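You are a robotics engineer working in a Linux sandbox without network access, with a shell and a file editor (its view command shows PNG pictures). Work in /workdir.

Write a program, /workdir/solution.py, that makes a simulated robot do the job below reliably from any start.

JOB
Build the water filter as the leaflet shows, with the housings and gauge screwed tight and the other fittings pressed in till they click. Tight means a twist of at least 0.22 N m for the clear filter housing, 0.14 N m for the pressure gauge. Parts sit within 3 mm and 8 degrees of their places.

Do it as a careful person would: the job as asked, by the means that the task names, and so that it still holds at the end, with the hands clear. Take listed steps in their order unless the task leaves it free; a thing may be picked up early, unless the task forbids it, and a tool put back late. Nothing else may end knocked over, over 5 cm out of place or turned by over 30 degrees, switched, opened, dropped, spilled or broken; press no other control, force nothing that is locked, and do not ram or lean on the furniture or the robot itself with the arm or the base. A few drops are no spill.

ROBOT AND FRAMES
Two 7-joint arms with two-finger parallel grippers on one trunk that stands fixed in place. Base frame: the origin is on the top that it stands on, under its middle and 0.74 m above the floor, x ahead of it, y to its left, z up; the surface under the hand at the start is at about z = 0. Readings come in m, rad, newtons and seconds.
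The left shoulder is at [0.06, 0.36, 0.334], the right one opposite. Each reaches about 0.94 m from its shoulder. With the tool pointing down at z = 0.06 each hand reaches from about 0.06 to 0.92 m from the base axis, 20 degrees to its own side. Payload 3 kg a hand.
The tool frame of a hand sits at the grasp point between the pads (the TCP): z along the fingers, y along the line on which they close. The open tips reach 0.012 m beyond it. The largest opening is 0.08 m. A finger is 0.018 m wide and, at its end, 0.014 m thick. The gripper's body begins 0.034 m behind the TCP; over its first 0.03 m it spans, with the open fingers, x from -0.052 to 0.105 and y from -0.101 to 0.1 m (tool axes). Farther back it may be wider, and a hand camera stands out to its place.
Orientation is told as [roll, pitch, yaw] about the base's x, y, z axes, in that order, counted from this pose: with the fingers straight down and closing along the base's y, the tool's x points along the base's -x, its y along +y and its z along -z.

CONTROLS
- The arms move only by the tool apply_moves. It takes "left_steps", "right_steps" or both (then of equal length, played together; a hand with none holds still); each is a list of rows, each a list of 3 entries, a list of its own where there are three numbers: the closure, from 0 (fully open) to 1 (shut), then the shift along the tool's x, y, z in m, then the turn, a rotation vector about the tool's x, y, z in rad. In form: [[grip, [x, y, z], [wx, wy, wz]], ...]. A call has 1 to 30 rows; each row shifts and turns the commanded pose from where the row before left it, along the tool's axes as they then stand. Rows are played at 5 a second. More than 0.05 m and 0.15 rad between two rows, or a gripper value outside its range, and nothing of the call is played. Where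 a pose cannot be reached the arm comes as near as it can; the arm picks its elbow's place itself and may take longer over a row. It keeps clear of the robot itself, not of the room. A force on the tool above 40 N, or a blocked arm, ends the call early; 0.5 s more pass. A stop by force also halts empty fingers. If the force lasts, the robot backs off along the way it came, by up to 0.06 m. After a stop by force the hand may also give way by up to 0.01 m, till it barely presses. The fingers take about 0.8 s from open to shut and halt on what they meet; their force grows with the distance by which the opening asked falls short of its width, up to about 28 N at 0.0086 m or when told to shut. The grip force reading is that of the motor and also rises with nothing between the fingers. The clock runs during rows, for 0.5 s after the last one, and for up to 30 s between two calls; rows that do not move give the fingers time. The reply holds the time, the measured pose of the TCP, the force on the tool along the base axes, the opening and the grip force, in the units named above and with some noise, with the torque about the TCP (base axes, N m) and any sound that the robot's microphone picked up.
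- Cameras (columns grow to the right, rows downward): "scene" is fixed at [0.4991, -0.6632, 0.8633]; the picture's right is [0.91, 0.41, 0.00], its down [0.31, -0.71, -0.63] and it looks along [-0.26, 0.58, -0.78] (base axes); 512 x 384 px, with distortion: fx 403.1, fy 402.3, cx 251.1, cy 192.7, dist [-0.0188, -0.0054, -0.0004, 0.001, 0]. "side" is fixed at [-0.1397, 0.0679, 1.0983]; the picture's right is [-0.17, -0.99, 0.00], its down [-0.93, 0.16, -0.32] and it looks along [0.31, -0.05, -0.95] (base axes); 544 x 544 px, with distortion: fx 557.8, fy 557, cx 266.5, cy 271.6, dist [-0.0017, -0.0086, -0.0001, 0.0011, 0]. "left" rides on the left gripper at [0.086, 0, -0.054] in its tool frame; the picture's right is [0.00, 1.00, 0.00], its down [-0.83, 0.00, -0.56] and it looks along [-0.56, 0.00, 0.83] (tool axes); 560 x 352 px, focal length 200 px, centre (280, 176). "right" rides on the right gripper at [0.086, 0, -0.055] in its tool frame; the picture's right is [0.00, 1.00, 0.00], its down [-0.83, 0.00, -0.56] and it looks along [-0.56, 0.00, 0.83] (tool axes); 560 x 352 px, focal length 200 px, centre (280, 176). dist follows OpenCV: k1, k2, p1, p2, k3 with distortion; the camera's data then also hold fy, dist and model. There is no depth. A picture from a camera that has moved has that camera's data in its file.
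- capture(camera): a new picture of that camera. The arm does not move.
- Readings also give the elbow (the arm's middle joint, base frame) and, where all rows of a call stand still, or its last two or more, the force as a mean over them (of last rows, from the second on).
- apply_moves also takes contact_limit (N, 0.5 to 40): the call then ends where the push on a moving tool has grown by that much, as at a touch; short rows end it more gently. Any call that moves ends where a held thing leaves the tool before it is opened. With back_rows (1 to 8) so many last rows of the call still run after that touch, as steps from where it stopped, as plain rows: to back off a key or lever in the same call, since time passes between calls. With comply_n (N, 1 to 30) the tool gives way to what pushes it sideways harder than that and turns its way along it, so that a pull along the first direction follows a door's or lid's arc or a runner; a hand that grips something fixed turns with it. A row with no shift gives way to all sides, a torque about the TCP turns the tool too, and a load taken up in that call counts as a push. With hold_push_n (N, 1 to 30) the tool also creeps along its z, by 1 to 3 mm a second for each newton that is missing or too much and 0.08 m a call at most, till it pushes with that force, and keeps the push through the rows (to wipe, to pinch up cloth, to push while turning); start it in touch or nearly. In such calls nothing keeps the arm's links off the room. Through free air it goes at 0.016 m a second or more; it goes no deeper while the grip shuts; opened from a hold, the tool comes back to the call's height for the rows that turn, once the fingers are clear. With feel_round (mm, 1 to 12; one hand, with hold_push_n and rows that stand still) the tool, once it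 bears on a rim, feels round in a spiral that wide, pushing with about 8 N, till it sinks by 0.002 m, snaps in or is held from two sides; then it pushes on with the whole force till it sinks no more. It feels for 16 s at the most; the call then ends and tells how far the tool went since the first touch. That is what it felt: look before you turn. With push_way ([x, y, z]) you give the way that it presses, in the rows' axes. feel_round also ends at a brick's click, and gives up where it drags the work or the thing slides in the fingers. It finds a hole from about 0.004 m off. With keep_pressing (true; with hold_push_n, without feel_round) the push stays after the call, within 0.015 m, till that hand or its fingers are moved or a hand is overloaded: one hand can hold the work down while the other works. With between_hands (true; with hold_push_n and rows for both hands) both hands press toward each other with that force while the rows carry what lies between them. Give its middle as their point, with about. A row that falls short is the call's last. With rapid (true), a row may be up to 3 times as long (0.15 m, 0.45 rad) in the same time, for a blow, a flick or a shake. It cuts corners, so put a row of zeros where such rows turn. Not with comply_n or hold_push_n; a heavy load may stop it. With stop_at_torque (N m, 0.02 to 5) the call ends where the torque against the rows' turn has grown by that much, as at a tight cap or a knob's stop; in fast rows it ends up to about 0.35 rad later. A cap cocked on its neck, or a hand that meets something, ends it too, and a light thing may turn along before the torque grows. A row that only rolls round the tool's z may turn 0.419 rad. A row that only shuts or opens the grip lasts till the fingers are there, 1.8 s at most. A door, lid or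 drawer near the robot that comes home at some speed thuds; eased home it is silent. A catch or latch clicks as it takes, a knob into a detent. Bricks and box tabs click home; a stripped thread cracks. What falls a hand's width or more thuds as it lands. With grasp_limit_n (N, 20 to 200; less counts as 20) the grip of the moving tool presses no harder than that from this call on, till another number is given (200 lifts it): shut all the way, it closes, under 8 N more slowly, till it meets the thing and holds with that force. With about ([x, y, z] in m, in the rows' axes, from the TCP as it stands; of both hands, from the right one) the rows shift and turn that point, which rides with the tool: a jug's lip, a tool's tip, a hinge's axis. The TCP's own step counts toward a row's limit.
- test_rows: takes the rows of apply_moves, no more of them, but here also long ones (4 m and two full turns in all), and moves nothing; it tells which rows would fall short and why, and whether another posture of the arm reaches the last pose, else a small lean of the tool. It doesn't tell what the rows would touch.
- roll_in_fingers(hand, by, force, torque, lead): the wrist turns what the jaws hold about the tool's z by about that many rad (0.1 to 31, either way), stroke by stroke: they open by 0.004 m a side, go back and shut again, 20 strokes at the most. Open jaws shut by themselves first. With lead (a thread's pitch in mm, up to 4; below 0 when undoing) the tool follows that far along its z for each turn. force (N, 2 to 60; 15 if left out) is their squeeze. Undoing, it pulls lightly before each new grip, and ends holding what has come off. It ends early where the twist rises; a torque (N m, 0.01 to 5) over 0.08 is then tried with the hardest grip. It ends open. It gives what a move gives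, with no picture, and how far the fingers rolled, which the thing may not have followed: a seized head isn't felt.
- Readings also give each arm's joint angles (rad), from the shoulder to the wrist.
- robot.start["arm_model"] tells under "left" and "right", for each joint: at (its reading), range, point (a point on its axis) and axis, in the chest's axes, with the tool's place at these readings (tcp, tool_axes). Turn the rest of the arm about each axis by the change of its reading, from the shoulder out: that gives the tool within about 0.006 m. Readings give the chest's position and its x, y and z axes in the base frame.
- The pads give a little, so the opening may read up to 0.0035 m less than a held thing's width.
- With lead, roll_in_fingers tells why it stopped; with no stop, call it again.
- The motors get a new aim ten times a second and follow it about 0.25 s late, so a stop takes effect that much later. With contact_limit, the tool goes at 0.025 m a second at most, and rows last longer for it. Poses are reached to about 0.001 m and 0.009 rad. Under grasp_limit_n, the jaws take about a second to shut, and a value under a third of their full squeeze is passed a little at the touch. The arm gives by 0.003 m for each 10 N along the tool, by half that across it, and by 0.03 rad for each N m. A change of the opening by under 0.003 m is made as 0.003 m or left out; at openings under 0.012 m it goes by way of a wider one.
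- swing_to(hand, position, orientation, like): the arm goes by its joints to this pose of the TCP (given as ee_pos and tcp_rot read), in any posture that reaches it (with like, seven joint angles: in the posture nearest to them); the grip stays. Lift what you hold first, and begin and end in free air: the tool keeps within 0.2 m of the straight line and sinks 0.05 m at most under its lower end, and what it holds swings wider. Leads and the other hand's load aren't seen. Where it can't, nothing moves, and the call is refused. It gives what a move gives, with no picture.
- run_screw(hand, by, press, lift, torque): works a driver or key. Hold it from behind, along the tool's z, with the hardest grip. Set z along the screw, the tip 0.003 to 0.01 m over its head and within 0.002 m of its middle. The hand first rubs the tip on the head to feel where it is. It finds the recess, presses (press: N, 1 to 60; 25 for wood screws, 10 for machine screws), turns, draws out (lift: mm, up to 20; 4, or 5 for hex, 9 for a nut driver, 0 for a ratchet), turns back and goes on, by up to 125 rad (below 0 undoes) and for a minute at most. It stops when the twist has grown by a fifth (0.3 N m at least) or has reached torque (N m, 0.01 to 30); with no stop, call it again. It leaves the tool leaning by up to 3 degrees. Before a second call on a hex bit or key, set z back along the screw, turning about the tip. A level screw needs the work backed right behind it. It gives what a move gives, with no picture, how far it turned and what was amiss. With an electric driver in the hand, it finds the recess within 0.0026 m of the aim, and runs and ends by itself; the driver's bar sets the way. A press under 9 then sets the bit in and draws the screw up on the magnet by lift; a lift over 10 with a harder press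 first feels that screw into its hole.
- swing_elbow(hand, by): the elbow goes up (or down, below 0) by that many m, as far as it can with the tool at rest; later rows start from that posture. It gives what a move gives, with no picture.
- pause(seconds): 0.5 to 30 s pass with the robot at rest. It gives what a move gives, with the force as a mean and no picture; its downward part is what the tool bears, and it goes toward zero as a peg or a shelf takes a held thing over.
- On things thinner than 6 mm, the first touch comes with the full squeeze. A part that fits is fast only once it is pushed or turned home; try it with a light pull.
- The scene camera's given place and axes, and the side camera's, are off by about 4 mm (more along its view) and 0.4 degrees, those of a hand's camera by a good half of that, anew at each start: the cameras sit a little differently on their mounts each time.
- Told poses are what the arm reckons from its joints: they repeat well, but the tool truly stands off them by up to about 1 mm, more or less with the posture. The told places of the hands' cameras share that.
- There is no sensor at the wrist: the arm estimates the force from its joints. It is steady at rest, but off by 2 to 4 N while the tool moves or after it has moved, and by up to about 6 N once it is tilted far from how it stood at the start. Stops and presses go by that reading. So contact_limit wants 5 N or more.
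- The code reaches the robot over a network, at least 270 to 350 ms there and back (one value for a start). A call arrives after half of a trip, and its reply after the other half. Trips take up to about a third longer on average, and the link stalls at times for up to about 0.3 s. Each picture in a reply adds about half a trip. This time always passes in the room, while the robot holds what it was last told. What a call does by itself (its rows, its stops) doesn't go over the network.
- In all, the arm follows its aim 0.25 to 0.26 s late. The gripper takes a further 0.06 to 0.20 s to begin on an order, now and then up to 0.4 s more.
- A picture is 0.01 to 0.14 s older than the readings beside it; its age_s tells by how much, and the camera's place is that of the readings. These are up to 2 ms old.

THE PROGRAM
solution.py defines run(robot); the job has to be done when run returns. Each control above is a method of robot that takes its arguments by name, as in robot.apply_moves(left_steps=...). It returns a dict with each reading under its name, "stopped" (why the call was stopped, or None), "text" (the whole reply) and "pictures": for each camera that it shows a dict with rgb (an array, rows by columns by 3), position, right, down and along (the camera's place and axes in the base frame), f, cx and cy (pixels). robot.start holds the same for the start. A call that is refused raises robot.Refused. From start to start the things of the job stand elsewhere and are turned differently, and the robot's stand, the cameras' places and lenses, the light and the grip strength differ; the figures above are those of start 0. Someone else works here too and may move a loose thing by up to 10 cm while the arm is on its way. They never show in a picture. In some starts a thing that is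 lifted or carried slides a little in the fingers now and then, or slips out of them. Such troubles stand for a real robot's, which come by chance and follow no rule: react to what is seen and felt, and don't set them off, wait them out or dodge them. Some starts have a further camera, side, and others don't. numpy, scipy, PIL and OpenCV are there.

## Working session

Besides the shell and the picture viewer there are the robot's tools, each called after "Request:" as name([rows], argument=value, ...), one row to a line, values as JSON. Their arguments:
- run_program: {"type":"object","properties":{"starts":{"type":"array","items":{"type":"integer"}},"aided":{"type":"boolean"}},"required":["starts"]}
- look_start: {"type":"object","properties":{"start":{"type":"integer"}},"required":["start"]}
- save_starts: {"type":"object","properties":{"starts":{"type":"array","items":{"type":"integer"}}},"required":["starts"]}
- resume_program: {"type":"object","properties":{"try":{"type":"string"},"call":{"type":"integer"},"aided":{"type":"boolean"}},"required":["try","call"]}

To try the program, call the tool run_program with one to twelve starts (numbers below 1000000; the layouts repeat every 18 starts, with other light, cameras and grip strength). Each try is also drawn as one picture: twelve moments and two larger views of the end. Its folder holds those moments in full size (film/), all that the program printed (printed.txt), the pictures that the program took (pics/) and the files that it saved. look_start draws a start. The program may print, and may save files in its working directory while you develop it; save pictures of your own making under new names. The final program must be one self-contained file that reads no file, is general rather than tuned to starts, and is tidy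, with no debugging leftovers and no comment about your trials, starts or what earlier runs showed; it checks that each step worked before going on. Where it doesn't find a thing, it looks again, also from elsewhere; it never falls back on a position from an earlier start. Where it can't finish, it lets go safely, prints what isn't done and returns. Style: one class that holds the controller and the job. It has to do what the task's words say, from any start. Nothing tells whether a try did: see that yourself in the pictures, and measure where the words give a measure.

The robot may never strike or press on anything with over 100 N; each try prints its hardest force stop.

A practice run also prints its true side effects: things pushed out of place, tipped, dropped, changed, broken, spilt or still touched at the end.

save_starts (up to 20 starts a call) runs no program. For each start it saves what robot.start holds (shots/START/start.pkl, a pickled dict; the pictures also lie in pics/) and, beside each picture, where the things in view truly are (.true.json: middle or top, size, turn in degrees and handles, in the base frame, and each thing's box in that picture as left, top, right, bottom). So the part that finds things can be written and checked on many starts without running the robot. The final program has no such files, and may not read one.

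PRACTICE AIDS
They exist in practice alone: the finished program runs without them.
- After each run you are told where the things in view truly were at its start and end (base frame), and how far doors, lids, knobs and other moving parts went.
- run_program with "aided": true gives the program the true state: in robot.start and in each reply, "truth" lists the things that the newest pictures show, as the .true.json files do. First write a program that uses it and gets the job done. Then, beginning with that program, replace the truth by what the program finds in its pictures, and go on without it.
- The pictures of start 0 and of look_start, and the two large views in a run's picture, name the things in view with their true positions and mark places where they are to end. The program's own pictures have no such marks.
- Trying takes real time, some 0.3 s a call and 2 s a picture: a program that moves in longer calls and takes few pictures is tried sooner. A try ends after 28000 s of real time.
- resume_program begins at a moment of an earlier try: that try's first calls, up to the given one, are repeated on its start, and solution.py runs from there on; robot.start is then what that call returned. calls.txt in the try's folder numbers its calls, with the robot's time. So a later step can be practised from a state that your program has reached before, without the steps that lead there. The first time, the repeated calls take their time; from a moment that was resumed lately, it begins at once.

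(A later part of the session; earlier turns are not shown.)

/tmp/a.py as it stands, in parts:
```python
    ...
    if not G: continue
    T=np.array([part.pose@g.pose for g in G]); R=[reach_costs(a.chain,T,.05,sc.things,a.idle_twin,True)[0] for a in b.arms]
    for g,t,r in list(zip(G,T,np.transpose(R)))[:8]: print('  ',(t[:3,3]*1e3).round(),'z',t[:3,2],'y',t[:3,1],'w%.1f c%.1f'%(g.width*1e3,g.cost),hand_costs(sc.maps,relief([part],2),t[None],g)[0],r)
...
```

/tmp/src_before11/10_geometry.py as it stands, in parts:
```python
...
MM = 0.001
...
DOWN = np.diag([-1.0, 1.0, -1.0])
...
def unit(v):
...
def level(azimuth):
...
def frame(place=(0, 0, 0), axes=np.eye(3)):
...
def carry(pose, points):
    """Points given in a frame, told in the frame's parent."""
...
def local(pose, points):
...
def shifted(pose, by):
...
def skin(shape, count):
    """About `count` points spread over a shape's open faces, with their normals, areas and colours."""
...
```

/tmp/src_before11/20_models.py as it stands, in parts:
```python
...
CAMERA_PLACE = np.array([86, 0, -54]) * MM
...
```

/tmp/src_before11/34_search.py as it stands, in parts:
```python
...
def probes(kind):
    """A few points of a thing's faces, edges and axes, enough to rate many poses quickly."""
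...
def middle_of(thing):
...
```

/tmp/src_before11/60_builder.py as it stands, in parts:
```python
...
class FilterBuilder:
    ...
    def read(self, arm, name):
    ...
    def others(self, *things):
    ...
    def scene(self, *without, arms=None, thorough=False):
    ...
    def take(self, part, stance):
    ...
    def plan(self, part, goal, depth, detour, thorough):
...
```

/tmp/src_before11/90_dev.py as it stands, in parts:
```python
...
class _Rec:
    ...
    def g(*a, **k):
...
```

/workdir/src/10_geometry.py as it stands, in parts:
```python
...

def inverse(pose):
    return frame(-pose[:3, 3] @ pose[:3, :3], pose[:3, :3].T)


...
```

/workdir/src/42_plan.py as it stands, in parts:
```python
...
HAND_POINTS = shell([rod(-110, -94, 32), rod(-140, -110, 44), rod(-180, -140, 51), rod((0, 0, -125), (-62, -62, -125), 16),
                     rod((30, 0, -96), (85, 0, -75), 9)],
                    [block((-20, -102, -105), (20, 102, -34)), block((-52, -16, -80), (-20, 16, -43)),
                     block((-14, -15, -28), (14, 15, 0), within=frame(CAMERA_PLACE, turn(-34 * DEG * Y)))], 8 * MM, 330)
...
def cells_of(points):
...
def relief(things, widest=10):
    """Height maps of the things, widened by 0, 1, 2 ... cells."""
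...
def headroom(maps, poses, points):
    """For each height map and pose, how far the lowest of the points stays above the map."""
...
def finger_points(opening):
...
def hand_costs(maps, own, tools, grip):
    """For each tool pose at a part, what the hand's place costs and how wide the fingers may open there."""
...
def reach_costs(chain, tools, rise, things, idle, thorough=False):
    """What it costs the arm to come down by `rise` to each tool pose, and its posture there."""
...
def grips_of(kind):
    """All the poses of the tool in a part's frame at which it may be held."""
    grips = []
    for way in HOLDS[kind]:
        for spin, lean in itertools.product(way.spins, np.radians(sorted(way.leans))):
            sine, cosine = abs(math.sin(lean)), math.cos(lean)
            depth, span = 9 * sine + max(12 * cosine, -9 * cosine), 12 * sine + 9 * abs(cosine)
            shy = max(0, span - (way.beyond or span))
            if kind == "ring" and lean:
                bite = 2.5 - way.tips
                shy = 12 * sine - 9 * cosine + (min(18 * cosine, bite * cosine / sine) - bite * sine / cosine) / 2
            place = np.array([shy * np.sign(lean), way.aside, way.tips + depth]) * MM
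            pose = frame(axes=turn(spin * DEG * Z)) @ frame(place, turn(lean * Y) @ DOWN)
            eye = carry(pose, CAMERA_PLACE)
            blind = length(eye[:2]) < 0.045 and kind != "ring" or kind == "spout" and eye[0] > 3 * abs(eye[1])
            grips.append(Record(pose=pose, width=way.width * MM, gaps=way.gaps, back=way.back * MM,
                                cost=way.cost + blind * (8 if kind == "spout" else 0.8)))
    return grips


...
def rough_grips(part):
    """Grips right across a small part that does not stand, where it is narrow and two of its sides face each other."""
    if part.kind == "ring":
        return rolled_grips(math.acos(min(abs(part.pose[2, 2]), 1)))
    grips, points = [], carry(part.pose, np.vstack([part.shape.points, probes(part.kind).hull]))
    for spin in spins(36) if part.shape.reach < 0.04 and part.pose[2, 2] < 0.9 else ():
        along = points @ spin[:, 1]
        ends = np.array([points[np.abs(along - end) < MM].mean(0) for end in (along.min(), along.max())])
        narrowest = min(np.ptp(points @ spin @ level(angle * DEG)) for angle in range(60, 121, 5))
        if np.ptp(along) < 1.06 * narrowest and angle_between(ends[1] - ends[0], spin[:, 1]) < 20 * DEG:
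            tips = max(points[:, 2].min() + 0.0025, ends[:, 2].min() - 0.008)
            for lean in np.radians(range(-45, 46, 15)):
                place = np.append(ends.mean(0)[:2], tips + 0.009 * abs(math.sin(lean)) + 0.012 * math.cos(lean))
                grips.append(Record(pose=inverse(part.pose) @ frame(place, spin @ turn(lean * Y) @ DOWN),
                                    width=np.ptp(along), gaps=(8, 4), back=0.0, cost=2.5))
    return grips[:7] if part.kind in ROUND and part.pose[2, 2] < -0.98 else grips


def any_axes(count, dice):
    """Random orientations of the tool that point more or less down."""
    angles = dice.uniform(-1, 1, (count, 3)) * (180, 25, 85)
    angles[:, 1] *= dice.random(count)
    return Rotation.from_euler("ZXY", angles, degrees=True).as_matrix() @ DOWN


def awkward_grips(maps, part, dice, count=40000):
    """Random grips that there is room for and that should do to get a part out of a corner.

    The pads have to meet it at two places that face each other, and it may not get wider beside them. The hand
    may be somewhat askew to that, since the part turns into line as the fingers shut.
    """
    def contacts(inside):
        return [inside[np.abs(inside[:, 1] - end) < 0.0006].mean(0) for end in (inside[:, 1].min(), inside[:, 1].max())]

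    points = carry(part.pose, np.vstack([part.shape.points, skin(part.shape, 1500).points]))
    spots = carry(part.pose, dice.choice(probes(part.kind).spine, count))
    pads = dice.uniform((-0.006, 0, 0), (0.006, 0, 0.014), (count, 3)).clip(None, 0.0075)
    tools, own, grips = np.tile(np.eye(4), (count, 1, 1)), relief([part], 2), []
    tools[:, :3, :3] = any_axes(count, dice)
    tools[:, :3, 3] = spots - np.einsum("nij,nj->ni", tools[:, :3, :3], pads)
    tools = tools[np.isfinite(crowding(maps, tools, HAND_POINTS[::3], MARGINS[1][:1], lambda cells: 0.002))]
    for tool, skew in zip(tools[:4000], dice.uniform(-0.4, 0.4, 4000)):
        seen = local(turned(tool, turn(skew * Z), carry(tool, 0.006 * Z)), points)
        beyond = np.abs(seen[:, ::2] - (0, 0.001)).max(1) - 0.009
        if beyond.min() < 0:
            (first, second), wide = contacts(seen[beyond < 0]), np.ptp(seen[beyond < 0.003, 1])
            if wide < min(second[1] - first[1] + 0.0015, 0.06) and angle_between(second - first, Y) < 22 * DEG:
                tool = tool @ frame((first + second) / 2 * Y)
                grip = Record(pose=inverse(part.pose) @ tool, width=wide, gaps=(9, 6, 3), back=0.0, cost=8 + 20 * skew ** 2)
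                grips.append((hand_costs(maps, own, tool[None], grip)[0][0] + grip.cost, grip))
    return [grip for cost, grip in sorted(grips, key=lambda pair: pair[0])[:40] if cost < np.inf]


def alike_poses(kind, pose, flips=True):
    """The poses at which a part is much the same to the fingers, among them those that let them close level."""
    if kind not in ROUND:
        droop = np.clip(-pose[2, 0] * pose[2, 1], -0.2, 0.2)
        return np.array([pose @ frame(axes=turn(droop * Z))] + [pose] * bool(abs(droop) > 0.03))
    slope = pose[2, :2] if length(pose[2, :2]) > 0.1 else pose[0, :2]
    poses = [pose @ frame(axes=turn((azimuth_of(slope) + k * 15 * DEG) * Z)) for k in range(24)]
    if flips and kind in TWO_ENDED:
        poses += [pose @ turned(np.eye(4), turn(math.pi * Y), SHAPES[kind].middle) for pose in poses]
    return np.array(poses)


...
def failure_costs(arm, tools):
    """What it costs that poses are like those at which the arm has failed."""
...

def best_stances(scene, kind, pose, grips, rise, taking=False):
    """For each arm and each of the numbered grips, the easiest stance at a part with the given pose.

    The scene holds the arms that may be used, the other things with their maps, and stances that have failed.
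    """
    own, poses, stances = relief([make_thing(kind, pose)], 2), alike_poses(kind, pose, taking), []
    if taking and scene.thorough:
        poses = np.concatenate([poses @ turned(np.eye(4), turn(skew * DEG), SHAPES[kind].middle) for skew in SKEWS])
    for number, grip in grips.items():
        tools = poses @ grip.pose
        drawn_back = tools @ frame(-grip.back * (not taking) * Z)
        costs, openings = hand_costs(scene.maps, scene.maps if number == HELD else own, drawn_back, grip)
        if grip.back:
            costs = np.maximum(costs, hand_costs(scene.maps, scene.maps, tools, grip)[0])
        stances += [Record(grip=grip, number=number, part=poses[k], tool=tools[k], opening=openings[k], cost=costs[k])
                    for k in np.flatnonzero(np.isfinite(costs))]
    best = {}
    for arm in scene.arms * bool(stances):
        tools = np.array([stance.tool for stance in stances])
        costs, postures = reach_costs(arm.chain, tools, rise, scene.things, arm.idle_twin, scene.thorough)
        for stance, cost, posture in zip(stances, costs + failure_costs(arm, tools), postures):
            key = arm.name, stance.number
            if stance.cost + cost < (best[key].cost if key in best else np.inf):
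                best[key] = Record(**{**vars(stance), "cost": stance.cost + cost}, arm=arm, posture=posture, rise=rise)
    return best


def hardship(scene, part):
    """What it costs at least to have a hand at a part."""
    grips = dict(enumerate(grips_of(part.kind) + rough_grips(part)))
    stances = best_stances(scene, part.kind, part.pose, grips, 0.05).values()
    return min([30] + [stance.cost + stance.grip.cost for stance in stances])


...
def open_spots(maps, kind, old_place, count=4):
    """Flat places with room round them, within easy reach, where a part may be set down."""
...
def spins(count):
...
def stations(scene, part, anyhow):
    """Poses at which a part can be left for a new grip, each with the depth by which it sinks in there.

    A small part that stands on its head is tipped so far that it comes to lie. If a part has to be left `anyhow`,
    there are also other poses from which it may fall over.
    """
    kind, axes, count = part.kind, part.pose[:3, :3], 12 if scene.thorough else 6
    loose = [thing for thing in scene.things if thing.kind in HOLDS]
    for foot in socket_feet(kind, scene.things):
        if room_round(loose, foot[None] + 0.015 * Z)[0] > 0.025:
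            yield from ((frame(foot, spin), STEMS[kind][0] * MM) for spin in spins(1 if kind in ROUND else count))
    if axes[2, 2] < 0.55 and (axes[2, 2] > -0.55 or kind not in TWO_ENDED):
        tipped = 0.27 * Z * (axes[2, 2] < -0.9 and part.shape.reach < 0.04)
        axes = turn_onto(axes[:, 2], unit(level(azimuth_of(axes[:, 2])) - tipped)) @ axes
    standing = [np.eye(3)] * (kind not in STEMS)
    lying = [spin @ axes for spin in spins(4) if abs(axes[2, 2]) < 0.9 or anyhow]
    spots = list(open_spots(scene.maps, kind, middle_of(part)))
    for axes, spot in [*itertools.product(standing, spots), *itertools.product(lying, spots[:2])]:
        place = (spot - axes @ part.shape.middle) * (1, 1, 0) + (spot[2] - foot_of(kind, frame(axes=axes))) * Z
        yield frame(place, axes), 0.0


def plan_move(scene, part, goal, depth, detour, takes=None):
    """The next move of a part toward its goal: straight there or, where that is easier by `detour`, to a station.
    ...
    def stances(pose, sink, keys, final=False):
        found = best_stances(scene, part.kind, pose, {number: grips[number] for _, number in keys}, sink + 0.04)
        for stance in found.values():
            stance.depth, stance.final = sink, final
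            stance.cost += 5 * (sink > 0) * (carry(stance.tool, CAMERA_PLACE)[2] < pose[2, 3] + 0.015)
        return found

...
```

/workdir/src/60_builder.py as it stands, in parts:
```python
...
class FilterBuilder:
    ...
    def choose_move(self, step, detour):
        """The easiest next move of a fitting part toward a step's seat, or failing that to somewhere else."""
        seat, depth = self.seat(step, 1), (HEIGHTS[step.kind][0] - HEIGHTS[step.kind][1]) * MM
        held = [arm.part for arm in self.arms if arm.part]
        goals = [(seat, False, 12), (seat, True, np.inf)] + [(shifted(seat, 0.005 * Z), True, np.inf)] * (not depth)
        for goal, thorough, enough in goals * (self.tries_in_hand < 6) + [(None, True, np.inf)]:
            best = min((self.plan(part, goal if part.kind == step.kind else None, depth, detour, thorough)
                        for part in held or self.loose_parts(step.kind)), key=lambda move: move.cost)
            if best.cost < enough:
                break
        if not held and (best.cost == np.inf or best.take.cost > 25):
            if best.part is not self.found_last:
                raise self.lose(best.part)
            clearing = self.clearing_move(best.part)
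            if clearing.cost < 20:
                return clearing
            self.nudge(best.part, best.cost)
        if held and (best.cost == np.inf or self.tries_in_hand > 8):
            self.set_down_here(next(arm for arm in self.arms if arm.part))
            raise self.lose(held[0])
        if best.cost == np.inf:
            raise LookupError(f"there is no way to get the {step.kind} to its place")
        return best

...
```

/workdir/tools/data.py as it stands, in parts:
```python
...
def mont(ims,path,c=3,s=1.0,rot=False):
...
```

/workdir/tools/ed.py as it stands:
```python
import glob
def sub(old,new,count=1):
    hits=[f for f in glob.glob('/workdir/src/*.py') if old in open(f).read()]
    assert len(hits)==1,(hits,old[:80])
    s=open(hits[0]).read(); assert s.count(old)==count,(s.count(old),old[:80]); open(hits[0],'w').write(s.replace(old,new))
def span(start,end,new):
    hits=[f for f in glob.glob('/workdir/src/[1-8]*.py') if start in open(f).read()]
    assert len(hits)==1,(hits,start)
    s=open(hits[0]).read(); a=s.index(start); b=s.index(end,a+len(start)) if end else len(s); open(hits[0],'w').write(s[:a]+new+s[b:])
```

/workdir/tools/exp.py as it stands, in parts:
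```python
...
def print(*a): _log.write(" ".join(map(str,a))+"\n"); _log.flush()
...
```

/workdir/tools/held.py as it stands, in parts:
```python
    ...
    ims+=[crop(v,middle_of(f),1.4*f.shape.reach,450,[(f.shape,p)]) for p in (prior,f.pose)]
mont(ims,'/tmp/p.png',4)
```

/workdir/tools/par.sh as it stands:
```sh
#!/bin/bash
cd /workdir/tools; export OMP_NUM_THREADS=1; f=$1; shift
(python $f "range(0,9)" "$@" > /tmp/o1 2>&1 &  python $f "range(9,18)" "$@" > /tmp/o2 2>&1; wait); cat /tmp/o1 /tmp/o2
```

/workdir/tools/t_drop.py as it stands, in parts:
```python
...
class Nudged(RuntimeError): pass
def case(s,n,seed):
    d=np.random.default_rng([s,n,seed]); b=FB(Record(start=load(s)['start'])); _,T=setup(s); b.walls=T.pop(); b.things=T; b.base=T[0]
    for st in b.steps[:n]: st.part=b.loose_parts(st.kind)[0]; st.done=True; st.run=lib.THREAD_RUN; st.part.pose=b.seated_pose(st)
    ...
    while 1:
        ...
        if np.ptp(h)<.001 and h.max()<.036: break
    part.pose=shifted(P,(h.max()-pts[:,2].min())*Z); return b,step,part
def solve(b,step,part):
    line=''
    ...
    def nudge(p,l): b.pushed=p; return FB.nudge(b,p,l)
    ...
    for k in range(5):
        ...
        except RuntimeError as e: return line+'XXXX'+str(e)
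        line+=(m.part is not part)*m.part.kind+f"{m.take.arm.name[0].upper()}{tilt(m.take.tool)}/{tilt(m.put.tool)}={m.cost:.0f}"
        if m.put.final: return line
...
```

```bash
cd /workdir/tools; export OMP_NUM_THREADS=1; python - <<'E'
from ed import *
span('def awkward_grips(','def alike_poses(','''def awkward_grips(maps, part, dice, count=150000):
    """Random grips that there is room for and that should do to get a part out of a corner.

    The pads have to meet sides that face each other. They may be askew, as the part turns into line between them.
    """
    faces, pose, own, grips = skin(part.shape, 2000), alike_poses(part.kind, part.pose)[0], relief([part], 2), []
    points, normals = carry(part.pose, faces.points), faces.normals @ part.pose[:3, :3].T
    pads = dice.uniform((-0.009, 0, 0), (0.009, 0, 0.01), (count, 3))
    tools = frames(carry(part.pose, dice.choice(probes(part.kind).spine, count)), any_axes(count, dice)) @ frames(-pads)
    for body in (finger_points(2 * part.shape.radius.min())[::9], HAND_POINTS[::5]):
        tools = tools[headroom(maps[1:2], tools, body)[0] > 0]
    for tool in tools[:10000]:
        seen, facing = local(tool, points), normals @ tool[:3, 1]
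        inside = np.flatnonzero(np.all(np.abs(seen) < (0.007, part.shape.radius.max() + 0.008, 0.008), 1))
        first, last = inside[np.argsort(seen[inside, 1])[[0, -1]]] if len(inside) else (0, 0)
        if min(-facing[first], facing[last], -normals[first] @ normals[last]) > 0.87:
            tool, bite = tool @ frame((seen[first] + seen[last]) / 2 * Y), np.abs(facing[inside]) @ faces.areas[inside]
            grip = Record(pose=inverse(pose) @ tool, width=seen[last, 1] - seen[first, 1], gaps=(9, 6, 3), back=0.0,
                          cost=21 - 15 * facing[last] + 3e-4 / bite, unsure=True)
            grips.append((hand_costs(maps, own, tool[None], grip)[0][0] + grip.cost, grip))
    return [grip for cost, grip in sorted(grips, key=lambda pair: pair[0])[:60] if cost < np.inf]


''')
sub('''def inverse(pose):''','''def frames(places, axes=np.eye(3)):
    poses = np.tile(np.eye(4), (len(places), 1, 1))
    poses[:, :3, :3], poses[:, :3, 3] = axes, places
    return poses


def inverse(pose):''')
sub('''                                cost=way.cost + blind * (8 if kind == "spout" else 0.8)))''','''                                cost=way.cost + blind * (8 if kind == "spout" else 0.8), unsure=False))''')
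sub('''width=np.ptp(along), gaps=(8, 4), back=0.0, cost=2.5))''','''width=np.ptp(along), gaps=(8, 4), back=0.0, cost=2.5, unsure=False))''')
sub('''            stance.cost += 5 * (sink > 0) * (carry(stance.tool, CAMERA_PLACE)[2] < pose[2, 3] + 0.015)
''','''            blind = carry(stance.tool, CAMERA_PLACE)[2] < pose[2, 3] + 0.015
            stance.cost += 5 * (sink > 0) * blind + 40 * (sink > 0 or final) * stance.grip.unsure
''')
E
python < /tmp/a.py
```

```text
025_start172 knob 46 0.5s
   [ 403. -125.   23.] z [-0.15 -0.33 -0.93] y [ 0.91  0.32 -0.27] w28.2 c8.0 [inf] [0.76 1.17]
   [ 400. -122.   22.] z [-0.09 -0.26 -0.96] y [ 0.92  0.35 -0.18] w28.8 c7.8 [inf] [0.69 1.17]
   [ 402. -127.   21.] z [-0.07 -0.3  -0.95] y [ 0.94  0.3  -0.17] w29.3 c7.6 [inf] [0.81 1.48]
   [ 400. -125.   24.] z [ 0.18 -0.51 -0.84] y [-0.77 -0.6   0.2 ] w27.8 c9.2 [inf] [inf inf]
   [ 402. -126.   21.] z [-0.11 -0.33 -0.94] y [ 0.91  0.34 -0.22] w29.3 c7.7 [inf] [0.8  1.36]
   [ 403. -130.   21.] z [ 0.01 -0.39 -0.92] y [ 0.89  0.42 -0.16] w29.6 c7.5 [inf] [1.37 2.3 ]
   [ 393. -123.   21.] z [ 0.32 -0.26 -0.91] y [-0.61 -0.79  0.01] w28.2 c8.7 [inf] [1.21 1.22]
   [ 394. -124.   18.] z [ 0.29 -0.26 -0.92] y [-0.59 -0.81  0.04] w28.8 c7.3 [inf] [1.29 1.34]
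  reachable [43 43]
025_start176 gauge 60 1.6s
   [335.  17.  68.] z [-0.29 -0.53 -0.8 ] y [-0.85  0.53 -0.05] w9.1 c8.5 [inf] [0.39 0.09]
   [334.  16.  67.] z [-0.25 -0.47 -0.84] y [-0.89  0.45  0.02] w9.1 c7.9 [inf] [0.37 0.08]
   [335.  18.  65.] z [-0.29 -0.56 -0.78] y [-0.92  0.38  0.06] w9.4 c8.2 [inf] [0.42 0.09]
   [335.  18.  67.] z [-0.22 -0.65 -0.73] y [-0.95  0.32  0.  ] w9.0 c8.4 [inf] [0.53 0.09]
   [336.  19.  66.] z [-0.22 -0.67 -0.71] y [-0.92  0.39 -0.08] w9.3 c8.8 [inf] [0.54 0.09]
   [335.  19.  66.] z [-0.24 -0.67 -0.7 ] y [-0.94  0.34 -0.01] w9.0 c8.4 [inf] [0.54 0.09]
   [335.  19.  66.] z [-0.18 -0.72 -0.67] y [-0.95  0.29 -0.07] w9.3 c8.2 [inf] [0.64 0.1 ]
   [335.  20.  65.] z [-0.22 -0.64 -0.73] y [-0.95  0.32  0.01] w9.0 c8.6 [inf] [0.53 0.09]
  reachable [60 60]
025_start177 stopper 4 0.4s
   [416. -58.  36.] z [0.56 0.67 0.49] y [-0.71  0.08  0.7 ] w15.7 c8.6 [inf] [inf inf]
   [416. -57.  36.] z [0.63 0.7  0.33] y [ 0.74 -0.42 -0.53] w17.1 c9.7 [inf] [inf inf]
   [416. -57.  35.] z [0.65 0.7  0.31] y [ 0.73 -0.45 -0.52] w16.8 c10.2 [inf] [inf inf]
   [415. -57.  35.] z [0.51 0.74 0.44] y [-0.71  0.07  0.7 ] w15.5 c9.6 [inf] [inf inf]
  reachable [0 0]
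025_start174 spout 60 0.9s
   [ 77. 123.  17.] z [-0.05  0.03 -1.  ] y [-0.38  0.93  0.05] w12.5 c7.5 [0.04] [ inf 1.79]
   [ 72. 123.  17.] z [ 0.02  0.02 -1.  ] y [-0.4   0.92  0.01] w10.5 c7.6 [0.] [ inf 2.43]
   [ 71. 122.  17.] z [-0.01  0.02 -1.  ] y [-0.32  0.95  0.02] w10.2 c7.7 [0.01] [ inf 2.69]
   [ 73. 123.  18.] z [-0.02 -0.04 -1.  ] y [-0.26  0.96 -0.04] w9.5 c7.9 [0.02] [ inf 2.42]
   [ 83. 124.  17.] z [-0.1   0.02 -0.99] y [ 0.13 -0.99 -0.03] w10.7 c7.9 [0.03] [ inf 0.95]
   [ 77. 124.  19.] z [-0.38 -0.04 -0.93] y [-0.24  0.97  0.05] w10.2 c8.0 [0.28] [ inf 0.29]
   [ 78. 123.  16.] z [ 0.15  0.07 -0.99] y [-0.3   0.96  0.02] w12.0 c7.4 [1.1] [inf inf]
   [ 68. 121.  18.] z [-0.12 -0.12 -0.99] y [-0.54  0.84 -0.04] w10.3 c8.2 [0.87] [2.06 1.13]
  reachable [15 53]
```

```bash
cd /workdir/tools; export OMP_NUM_THREADS=1; sed -i 's/part.pose@g.pose/alike_poses(part.kind,part.pose)[0]@g.pose/; s/\[:8\]/[:4]/' /tmp/a.py; python < /tmp/a.py
```

```text
025_start172 knob 46 0.5s
   [ 402. -135.   23.] z [ 0.07  0.36 -0.93] y [-0.8  -0.53 -0.27] w28.2 c8.0 [3.49] [0.26 0.74]
   [ 405. -137.   22.] z [ 0.02  0.27 -0.96] y [-0.81 -0.56 -0.18] w28.8 c7.8 [3.92] [0.29 0.7 ]
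   [ 402. -133.   21.] z [ 0.    0.31 -0.95] y [-0.84 -0.51 -0.17] w29.3 c7.6 [4.15] [0.3  0.66]
   [ 404. -134.   24.] z [-0.3   0.46 -0.84] y [0.6  0.77 0.2 ] w27.8 c9.2 [3.66] [0.15 0.27]
  reachable [46 46]
025_start176 gauge 60 1.5s
   [332.  17.  68.] z [ 0.2  -0.57 -0.8 ] y [-0.96 -0.28 -0.05] w9.1 c8.5 [0.72] [2.   0.12]
   [332.  16.  67.] z [ 0.18 -0.5  -0.84] y [-0.93 -0.36  0.02] w9.1 c7.9 [1.32] [1.69 0.12]
   [331.  18.  65.] z [ 0.22 -0.59 -0.78] y [-0.9  -0.43  0.06] w9.4 c8.2 [1.61] [2.2  0.13]
   [331.  18.  67.] z [ 0.33 -0.6  -0.73] y [-0.87 -0.49  0.  ] w9.0 c8.4 [1.42] [3.54 0.15]
  reachable [41 60]
025_start177 stopper 4 0.4s
   [423. -56.  53.] z [-0.03  0.54 -0.84] y [ 1.    0.05 -0.  ] w15.7 c8.6 [10.52] [0.11 0.51]
   [423. -55.  53.] z [-0.19  0.58 -0.79] y [-0.91 -0.41 -0.08] w17.1 c9.7 [10.1] [0.52 0.41]
   [423. -55.  53.] z [-0.22  0.58 -0.78] y [-0.9  -0.44 -0.07] w16.8 c10.2 [10.1] [0.52 0.39]
   [423. -55.  54.] z [-0.02  0.61 -0.79] y [ 1.    0.04 -0.  ] w15.5 c9.6 [10.71] [0.12 0.57]
  reachable [4 4]
025_start174 spout 60 0.8s
   [ 77. 124.  14.] z [-0.08 -0.01 -1.  ] y [-0.37  0.93  0.02] w12.5 c7.5 [0.02] [ inf 1.46]
   [ 73. 123.  14.] z [-0.   -0.02 -1.  ] y [-0.4   0.92 -0.02] w10.5 c7.6 [0.01] [ inf 1.99]
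   [ 72. 123.  15.] z [-0.04 -0.02 -1.  ] y [-0.32  0.95 -0.01] w10.2 c7.7 [0.] [ inf 2.14]
   [ 73. 124.  16.] z [-0.05 -0.09 -0.99] y [-0.26  0.96 -0.07] w9.5 c7.9 [0.09] [ inf 2.27]
  reachable [22 49]
```

```bash
cd /workdir/tools; export OMP_NUM_THREADS=1; python - <<'E'
from ed import *
span('def any_axes(','def alike_poses(','''def random_tools(maps, part, dice, count=50000):
    """Yields tool poses that point more or less down, have a bit of the part between the pads and may have room."""
    for _ in range(20):
        angles = dice.uniform(-1, 1, (count, 3)) * (180, 25, 85)
        angles[:, 1] *= dice.random(count)
        axes = Rotation.from_euler("ZXY", angles, degrees=True).as_matrix() @ DOWN
        pads = dice.uniform((-0.009, 0, 0), (0.009, 0, 0.01), (count, 3))
        tools = frames(carry(part.pose, dice.choice(probes(part.kind).spine, count)), axes) @ frames(-pads)
        for points in (finger_points(2 * part.shape.radius.min())[::9], HAND_POINTS[::5], HAND_POINTS):
            tools = tools[headroom(maps[1:2], tools, points)[0] > 0]
        yield from tools


def awkward_grips(maps, part, dice):
    """Any grips that there is room for and that should do to get a part out of a corner.

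    The pads have to meet sides that face each other. They may be askew, as the part turns into line between them.
    """
    faces, pose, own, grips = skin(part.shape, 2000), alike_poses(part.kind, part.pose)[0], relief([part], 2), []
    points, normals = carry(part.pose, faces.points), faces.normals @ part.pose[:3, :3].T
    for tool in itertools.islice(random_tools(maps, part, dice), 15000):
        seen, facing = local(tool, points), normals @ tool[:3, 1]
        inside = np.flatnonzero(np.all(np.abs(seen) < (0.007, part.shape.radius.max() + 0.008, 0.008), 1))
        first, last = inside[np.argsort(seen[inside, 1])[[0, -1]]] if len(inside) else (0, 0)
        if min(-facing[first], facing[last], -normals[first] @ normals[last]) > 0.87:
            tool, bite = tool @ frame((seen[first] + seen[last]) / 2 * Y), np.abs(facing[inside]) @ faces.areas[inside]
            grip = Record(pose=inverse(pose) @ tool, width=seen[last, 1] - seen[first, 1], gaps=(9, 6, 3), back=0.0,
                          cost=21 - 15 * facing[last] + 3e-4 / bite, unsure=True)
            grips.append((hand_costs(maps, own, tool[None], grip)[0][0] + grip.cost, grip))
    return [grip for cost, grip in sorted(grips, key=lambda pair: pair[0])[:80] if cost < np.inf]


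''')
open('/workdir/src/42_plan.py','a').write('''

def plan_rescue(scene, part, dice):
    """The move that takes a part out of a corner by an awkward grip and leaves it in the open."""
    takes = best_stances(scene, part.kind, part.pose, dict(enumerate(awkward_grips(scene.maps, part, dice))), 0.05)
    return plan_move(scene, part, None, 0, 0, takes) if takes else Record(cost=np.inf)
''')
sub('''            self.nudge(best.part, best.cost)
''','''            rescue = plan_rescue(self.scene(best.part, thorough=True), best.part, self.dice)
            best = rescue if rescue.cost < best.cost else best
            self.nudge(best.part, best.cost)
''')
E
python - <<'E'
s=open('/workdir/tools/t_drop.py').read()
s=s.replace("    part.pose=shifted(P,(h.max()","""    w=level(d.uniform(0,7)) if seed<100 or d.random()<.4 else unit((e-p)*(1,1,0))
    for k in range(120*(seed>=100)):
        q=pts+(k+1)*MM*w; g=H[tuple(cells_of(q).T)]
        if (g>q[:,2]-pts[:,2].min()+h.max()+.0005).any() or g.min()<h.max()-.001 or not (0<q[0,0] and -.5<q[0,1]): break
        P=shifted(P,MM*w)
    part.pose=shifted(P,(h.max()""")
s=s.replace('''line+=(m.part is not part)*m.part.kind+f''','''line+=(m.part is not part)*m.part.kind+'AWK'*m.take.grip.unsure+f''')
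open('/workdir/tools/t_drop.py','w').write(s)
E
python t_snap.py 025_start172@461 025_start176@526 025_start177@437 025_start174@665
```

```text
nudge
025_start172@461 knob up [ 0. -0.  1.] left [ 408. -138.   22.] tilt16 op46 c2.1 -> left [387. 180.  30.] tilt16 op46 c1.2 False [ 0.   -0.    1.    0.01] 0.0 w28 27s
  way 5.04811541258602 [array([446., 459., 462.]), array([ 408., -138.,  172.])]
nudge
025_start176@526 gauge up [ 0. -0. -1.] right [330.  18.  54.] tilt56 op58 c2.6 -> right [ 367. -238.   38.] tilt19 op58 c1.4 False [-0.48 -0.84 -0.26  0.04] 0.0 w40 8s
  way 5.199813493623871 [array([286.,  53., 179.]), array([330.,  18., 174.])]
nudge
025_start177@437 stopper up [-0.7   0.7  -0.09] left [423. -56.  52.] tilt22 op28 c8.3 -> left [397. 242.  25.] tilt28 op34 c0.5 False [ 1.    0.   -0.    0.02] 0.0 w16 3s
  way 2.4816807510922843 [array([ 388., -107.,  160.]), array([423., -56., 172.])]
nudge
025_start174@665 spout up [ 0.05 -1.   -0.04] right [ 83. 125.  15.] tilt13 op29 c0.4 -> right [449. 204.  26.] tilt14 op29 c0.2 False [ 0.   -1.   -0.    0.02] 0.0 w11 6s
  way 5.432294312398098 [array([194., 118., 164.]), array([ 83., 125., 135.])]
```

```bash
cd /workdir/tools; ./par.sh t_drop.py 100 > /tmp/drop100.txt; grep -cE "." /tmp/drop100.txt; grep -E "XX|AWK|n>|Error" /tmp/drop100.txt
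```

```text
144
0,9 elbow [246 353  17] t90 L45/45=6>L0/0=3>L0/0=3>L0/0=3>L0/0=3>XXXX 23s
0,10 gauge [ 141 -120   17] t180 AWKL8/67=14>R30/75=13 13s
0,11 stopper [222  45  13] t180 AWKL27/48=18>L5/10=31>L0/0=19>L30/60=11 10s
2,9 elbow [338 145   9] t90 AWKL2/2=12>R48/42=23S>L45/45=4 17s
2,11 stopper [390   2  47] t180 n>L60/15=19>L30/75=8 10s
2,12 knob [384   0  44] t180 n>L60/15=19>L30/75=8 13s
3,11 stopper [252  87  42] t90 XXXX 4s
3,12 knob [207   4  14] t90 AWKR4/4=7>L0/0=15>L30/60=9 17s
6,9 elbow [146 177   9] t90 XXXX 5s
6,11 stopper [262 316  21] t180 n>n>n>n>n>XXXX 61s
7,11 stopper [276 -52   8] t90 AWKL30/30=12>R15/75=7 6s
9,3 cream [ 289 -102   20] t90 n>R27/75=24 6s
9,11 stopper [256  77  13] t180 AWKR39/36=16>R0/15=14>L15/75=7 8s
10,10 gauge [ 178 -221   17] t180 XXXX 8s
10,11 stopper [309  21  13] t180 AWKR38/37=16>L15/0=13>R30/60=6 9s
12,11 stopper [263 216  21] t180 n>n>n>n>n>XXXX 55s
13,11 stopper [461 154   8] t90 XXXX 4s
14,11 stopper [298  62  13] t180 AWKR38/37=16>L15/0=14>R30/60=7 11s
14,13 spout [ 193 -122    8] t92 AWKL3/1=8>R0/90=16S>R30/30=2 18s
15,10 gauge [ 142 -315   17] t180 XXXX 4s
15,11 stopper [361  37   8] t90 XXXX 4s
15,13 spout [ 446 -139    8] t92 AWKR3/5=10>R30/60=9 7s
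16,11 stopper [470  70   8] t90 AWKL16/6=14>R30/60=24S>R45/45=4 11s
17,11 stopper [322 240   8] t90 n>L15/75=6 8s
```

```bash
cd /workdir/tools; export OMP_NUM_THREADS=1; cat > dropview.py <<'E'
"""dropview.py seed s,n ... : top views of t_drop cases -> /tmp/p.png"""
import sys
from t_drop import *; from data import mont
ims=[]
for a in sys.argv[2:]:
    s,n=eval(a); b,step,part=case(s,n,int(sys.argv[1])); H=relief(b.others(part)+[b.walls],0)[0]; O=relief([part],0)[0]
    im=cv2.applyColorMap(np.uint8(np.sqrt(H.clip(0,.3)/.3)*255),cv2.COLORMAP_TURBO)[...,::-1].copy(); im[O>0]=255
    c=cells_of(middle_of(part)); im=np.pad(im,((140,140),(140,140),(0,0)))[c[0]:c[0]+280,c[1]:c[1]+280][::-1,::-1]
    ims.append(cv2.putText(cv2.resize(im,None,fx=1.5,fy=1.5),a+' '+part.kind,(4,16),0,.6,(255,255,255),2))
mont(ims,'/tmp/p.png',3)
E
python dropview.py 100 0,9 6,11 12,11 3,11 6,9 10,10 13,11 15,10 15,11
```

```text
(no output)
```

View /tmp/p.png

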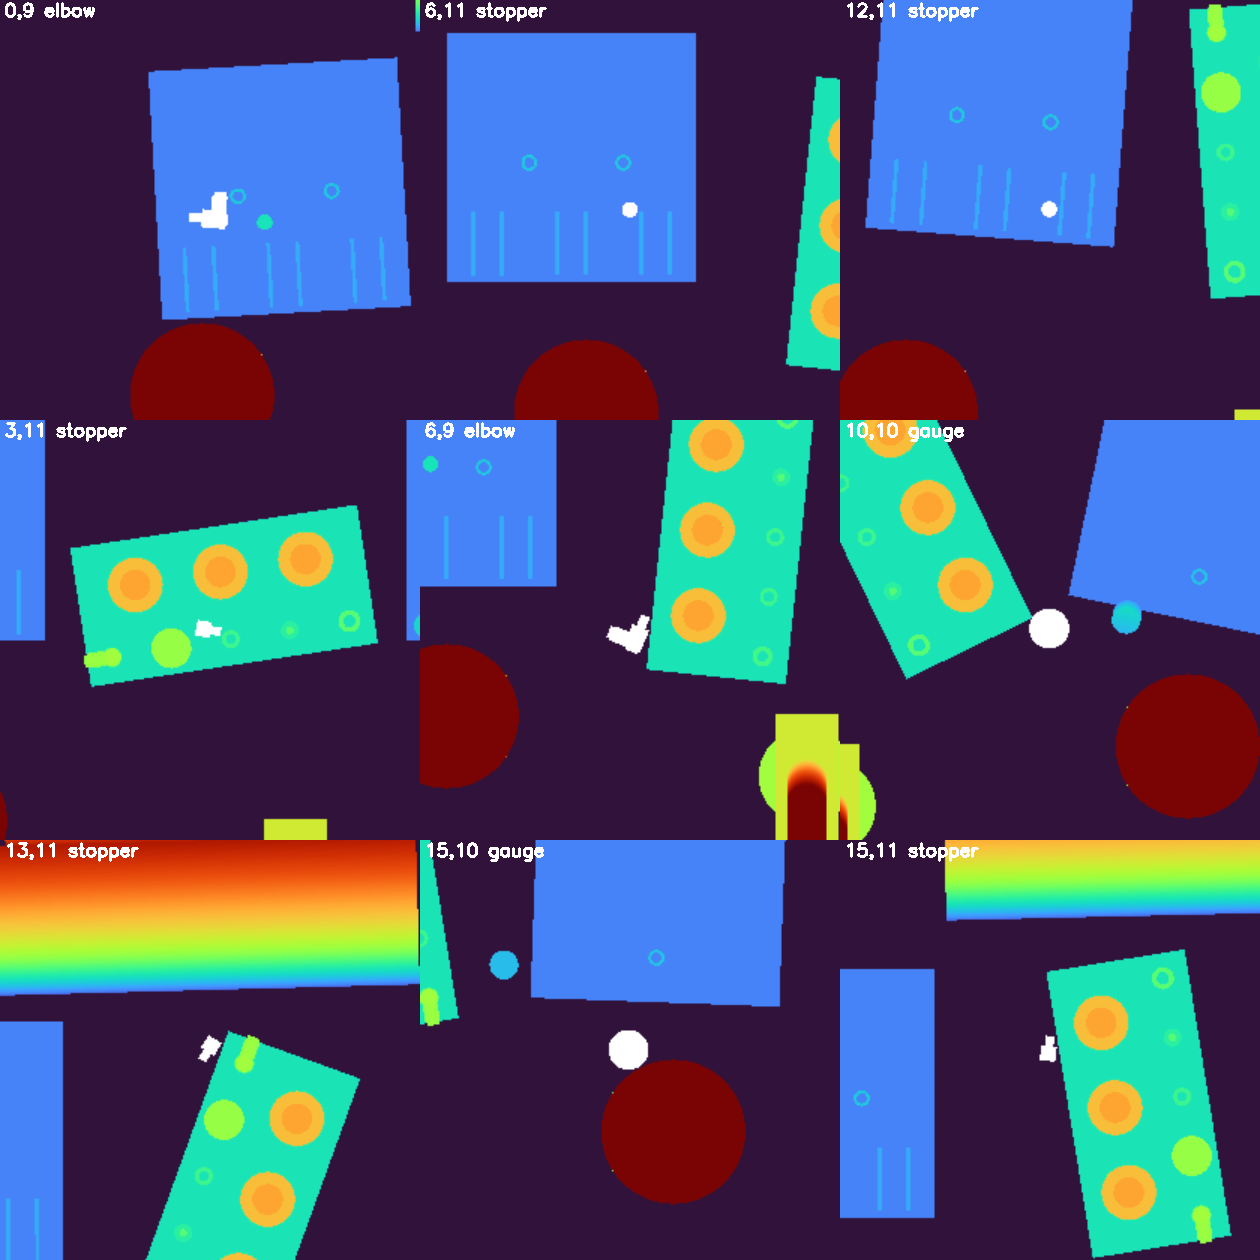

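```bash
cd /workdir/tools; export OMP_NUM_THREADS=1; cat > /tmp/a.py <<'E'
from t_drop import *
np.set_printoptions(suppress=True,precision=2,linewidth=200)
for s,n in ((6,11),(3,11),(6,9),(10,10),(13,11),(15,11)):
    b,step,part=case(s,n,100); sc=b.scene(part,thorough=True); t=time.time()
    N=len(list(random_tools(sc.maps,part,b.dice))); G=awkward_grips(sc.maps,part,b.dice); print(s,n,part.kind,N,len(G),'%.1fs'%(time.time()-t),'hardship',hardship(sc,part))
    takes=best_stances(sc,part.kind,part.pose,dict(enumerate(G)),.05); print('  takes',len(takes),'rescue',plan_rescue(sc,part,b.dice).cost,'aside',b.plan(part,None,0,0,True).cost, 'spots',[(p*1e3).round() for p in open_spots(sc.maps,part.kind,middle_of(part))])
E
python < /tmp/a.py
```

```text
6 11 stopper 202278 80 10.2s hardship 4.54411182132472
  takes 53 rescue inf aside inf spots [array([ 306., -136.,    8.]), array([384., 278.,   8.]), array([ 480., -202.,    0.]), array([414., -82.,   0.])]
3 11 stopper 617 0 4.2s hardship 30
  takes 0 rescue inf aside inf spots [array([ 354., -178.,    8.]), array([426., 278.,   8.]), array([444., 146.,   0.]), array([444., 398.,   8.])]
6 9 elbow 2431 80 5.0s hardship 30
  takes 0 rescue inf aside inf spots [array([ 312., -142.,    8.]), array([384., 284.,   8.]), array([228., -52.,   0.]), array([ 480., -202.,    0.])]
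10 10 gauge 12240 80 9.8s hardship 30
  takes 0 rescue inf aside inf spots [array([384., 296.,   8.]), array([204.,  56.,   0.]), array([384., 170.,   8.]), array([ 378., -238.,    0.])]
13 11 stopper 22 0 3.8s hardship 30
  takes 0 rescue inf aside inf spots [array([ 348., -124.,    8.]), array([204., -46.,   0.]), array([432., 272.,   0.]), array([ 378., -274.,    8.])]
15 11 stopper 337 1 3.8s hardship 30
  takes 2 rescue 20.212665094745397 aside inf spots [array([390., 272.,   8.]), array([510., 302.,   0.]), array([ 372., -250.,    8.]), array([294., 122.,   0.])]
```

```bash
cd /workdir/tools; export OMP_NUM_THREADS=1; python - <<'E'
from ed import *
span('def random_tools(','def alike_poses(','')
span('def plan_rescue(',None,'''def random_tools(maps, part, span, dice, count=50000):
    """Yields tool poses that point more or less down, have a bit of the part between the pads and may have room."""
    angles = dice.uniform(-1, 1, (count, 3)) ** (1, 3, 1) * (180, 25, 85)
    axes = Rotation.from_euler("ZXY", angles, degrees=True).as_matrix() @ DOWN
    for _ in range(30):
        pads = dice.uniform((-1, -1, 0), 1, (count, 3)) ** (1, 3, 1) * (0.009, 0.8 * span, 0.01)
        tools = frames(carry(part.pose, dice.choice(probes(part.kind).spine, count)), axes) @ frames(-pads)
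        for points in (finger_points(2 * part.shape.radius.min())[::9], HAND_POINTS[::5], HAND_POINTS):
            tools = tools[headroom(maps[1:2], tools, points)[0] > 0]
        yield from tools


def awkward_stances(maps, part, dice):
    """Yields any stances that there is room for and that should do to get a part out of a corner.

    The pads have to meet sides that face each other. They may be askew or off the middle, since they bring the
    part into line as they shut.
    """
    faces, pose, own = skin(part.shape, 2000), alike_poses(part.kind, part.pose)[0], relief([part], 2)
    points, normals = carry(part.pose, faces.points), faces.normals @ part.pose[:3, :3].T
    span = 0.012 if part.kind in ("ring", "spout") else 0.036
    for tool in itertools.islice(random_tools(maps, part, span, dice), 15000):
        seen, facing = local(tool, points), normals @ tool[:3, 1]
        inside = np.flatnonzero(np.all(np.abs(seen) < (0.007, span, 0.008), 1))
        first, last = inside[np.argsort(seen[inside, 1])[[0, -1]]] if len(inside) else (0, 0)
        if min(-facing[first], facing[last], -normals[first] @ normals[last]) > 0.87:
            width, aside = seen[last, 1] - seen[first, 1], (seen[last, 1] + seen[first, 1]) / 2
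            bite = np.abs(facing[inside]) @ faces.areas[inside]
            grip = Record(pose=inverse(pose) @ tool @ frame(aside * Y), width=width, back=0.0, unsure=True,
                          gaps=np.minimum(abs(aside) + np.array([0.009, 0.006, 0.003]), 0.04 - width / 2) / MM,
                          cost=21 - 15 * facing[last] + 3e-4 / bite + abs(aside) * (200 + 1000 * abs(tool[2, 1])))
            (cost,), (opening,) = hand_costs(maps, own, tool[None], grip)
            if cost < np.inf:
                yield Record(grip=grip, tool=tool, opening=opening, cost=cost)


def plan_rescue(scene, part, dice):
    """The move that takes a part out of a corner by an awkward grip and leaves it in the open."""
    stances, takes = list(awkward_stances(scene.maps, part, dice)), []
    for arm in scene.arms * bool(stances):
        takes += reached(scene, arm, stances, 0.05)
    takes.sort(key=lambda stance: stance.cost + stance.grip.cost)
    takes = {(stance.arm.name, k): Record(**vars(stance), number=k) for k, stance in enumerate(takes[:30])}
    return plan_move(scene, part, None, 0, 0, takes) if takes else Record(cost=np.inf)
''')
span('''    best = {}
    for arm in scene.arms * bool(stances):''','def hardship','''    found = [stance for arm in scene.arms for stance in reached(scene, arm, stances, rise)]
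    return {(stance.arm.name, stance.number): stance for stance in sorted(found, key=lambda stance: -stance.cost)}


''')
sub('''def best_stances(''','''def reached(scene, arm, stances, rise):
    """Those of the hand's stances that an arm can come down to, with its posture and its cost added."""
    tools = np.reshape([stance.tool for stance in stances], (-1, 4, 4))
    costs, postures = reach_costs(arm.chain, tools, rise, scene.things, arm.idle_twin, scene.thorough)
    return [Record(**{**vars(stance), "cost": stance.cost + cost}, arm=arm, posture=posture)
            for stance, cost, posture in zip(stances, costs + failure_costs(arm, tools), postures) if cost < np.inf]


def best_stances(''')
sub('''    found = [stance for arm in scene.arms for stance''','''    found = [stance for arm in scene.arms * bool(stances) for stance''')
sub('''    lying = [spin @ axes for spin in spins(4) if abs(axes[2, 2]) < 0.9 or anyhow]
''','''    lying = [spin @ way for way in [axes] * bool(abs(axes[2, 2]) < 0.9) + [part.pose[:3, :3]] * anyhow for spin in spins(4)]
''')
E
grep -n "\.rise" ../src/*.py; cat > /tmp/a.py <<'E'
from t_drop import *
np.set_printoptions(suppress=True,precision=2,linewidth=200)
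for s,n in ((6,11),(3,11),(6,9),(10,10),(13,11),(15,11),(15,10)):
    b,step,part=case(s,n,100); sc=b.scene(part,thorough=True); t=time.time()
    G=list(awkward_stances(sc.maps,part,b.dice)); print(s,n,part.kind,len(G),'%.1fs'%(time.time()-t),end=' ')
    m=plan_rescue(sc,part,b.dice); print('rescue',m.cost,m.cost<99 and (m.take.arm.name,m.take.tool[:3,2],m.take.opening,m.take.grip.width),'%.1fs'%(time.time()-t))
E
python < /tmp/a.py
```

```text
6 11 stopper 7421 5.5s rescue 8.592326229492173 ('right', array([-0.47, -0.09, -0.88]), np.float64(0.033752305209389974), np.float64(0.015691750766936612)) 24.8s
3 11 stopper 0 1.3s rescue inf False 2.7s
6 9 elbow 621 2.2s rescue 14.015379409058891 ('left', array([-0.02, -0.06, -1.  ]), np.float64(0.03552634416977206), np.float64(0.01619362164396784)) 6.6s
10 10 gauge 4275 5.8s rescue 12.5096260719866 ('right', array([ 0.04,  0.01, -1.  ]), np.float64(0.05921108210185505), np.float64(0.04001437946347784)) 20.5s
13 11 stopper 0 1.2s rescue inf False 2.4s
15 11 stopper 12 1.3s rescue 17.05409994177918 ('left', array([ 0.08, -0.44, -0.9 ]), np.float64(0.04468713022898062), np.float64(0.02657225768033701)) 5.1s
15 10 gauge 0 1.1s rescue inf False 2.3s
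```

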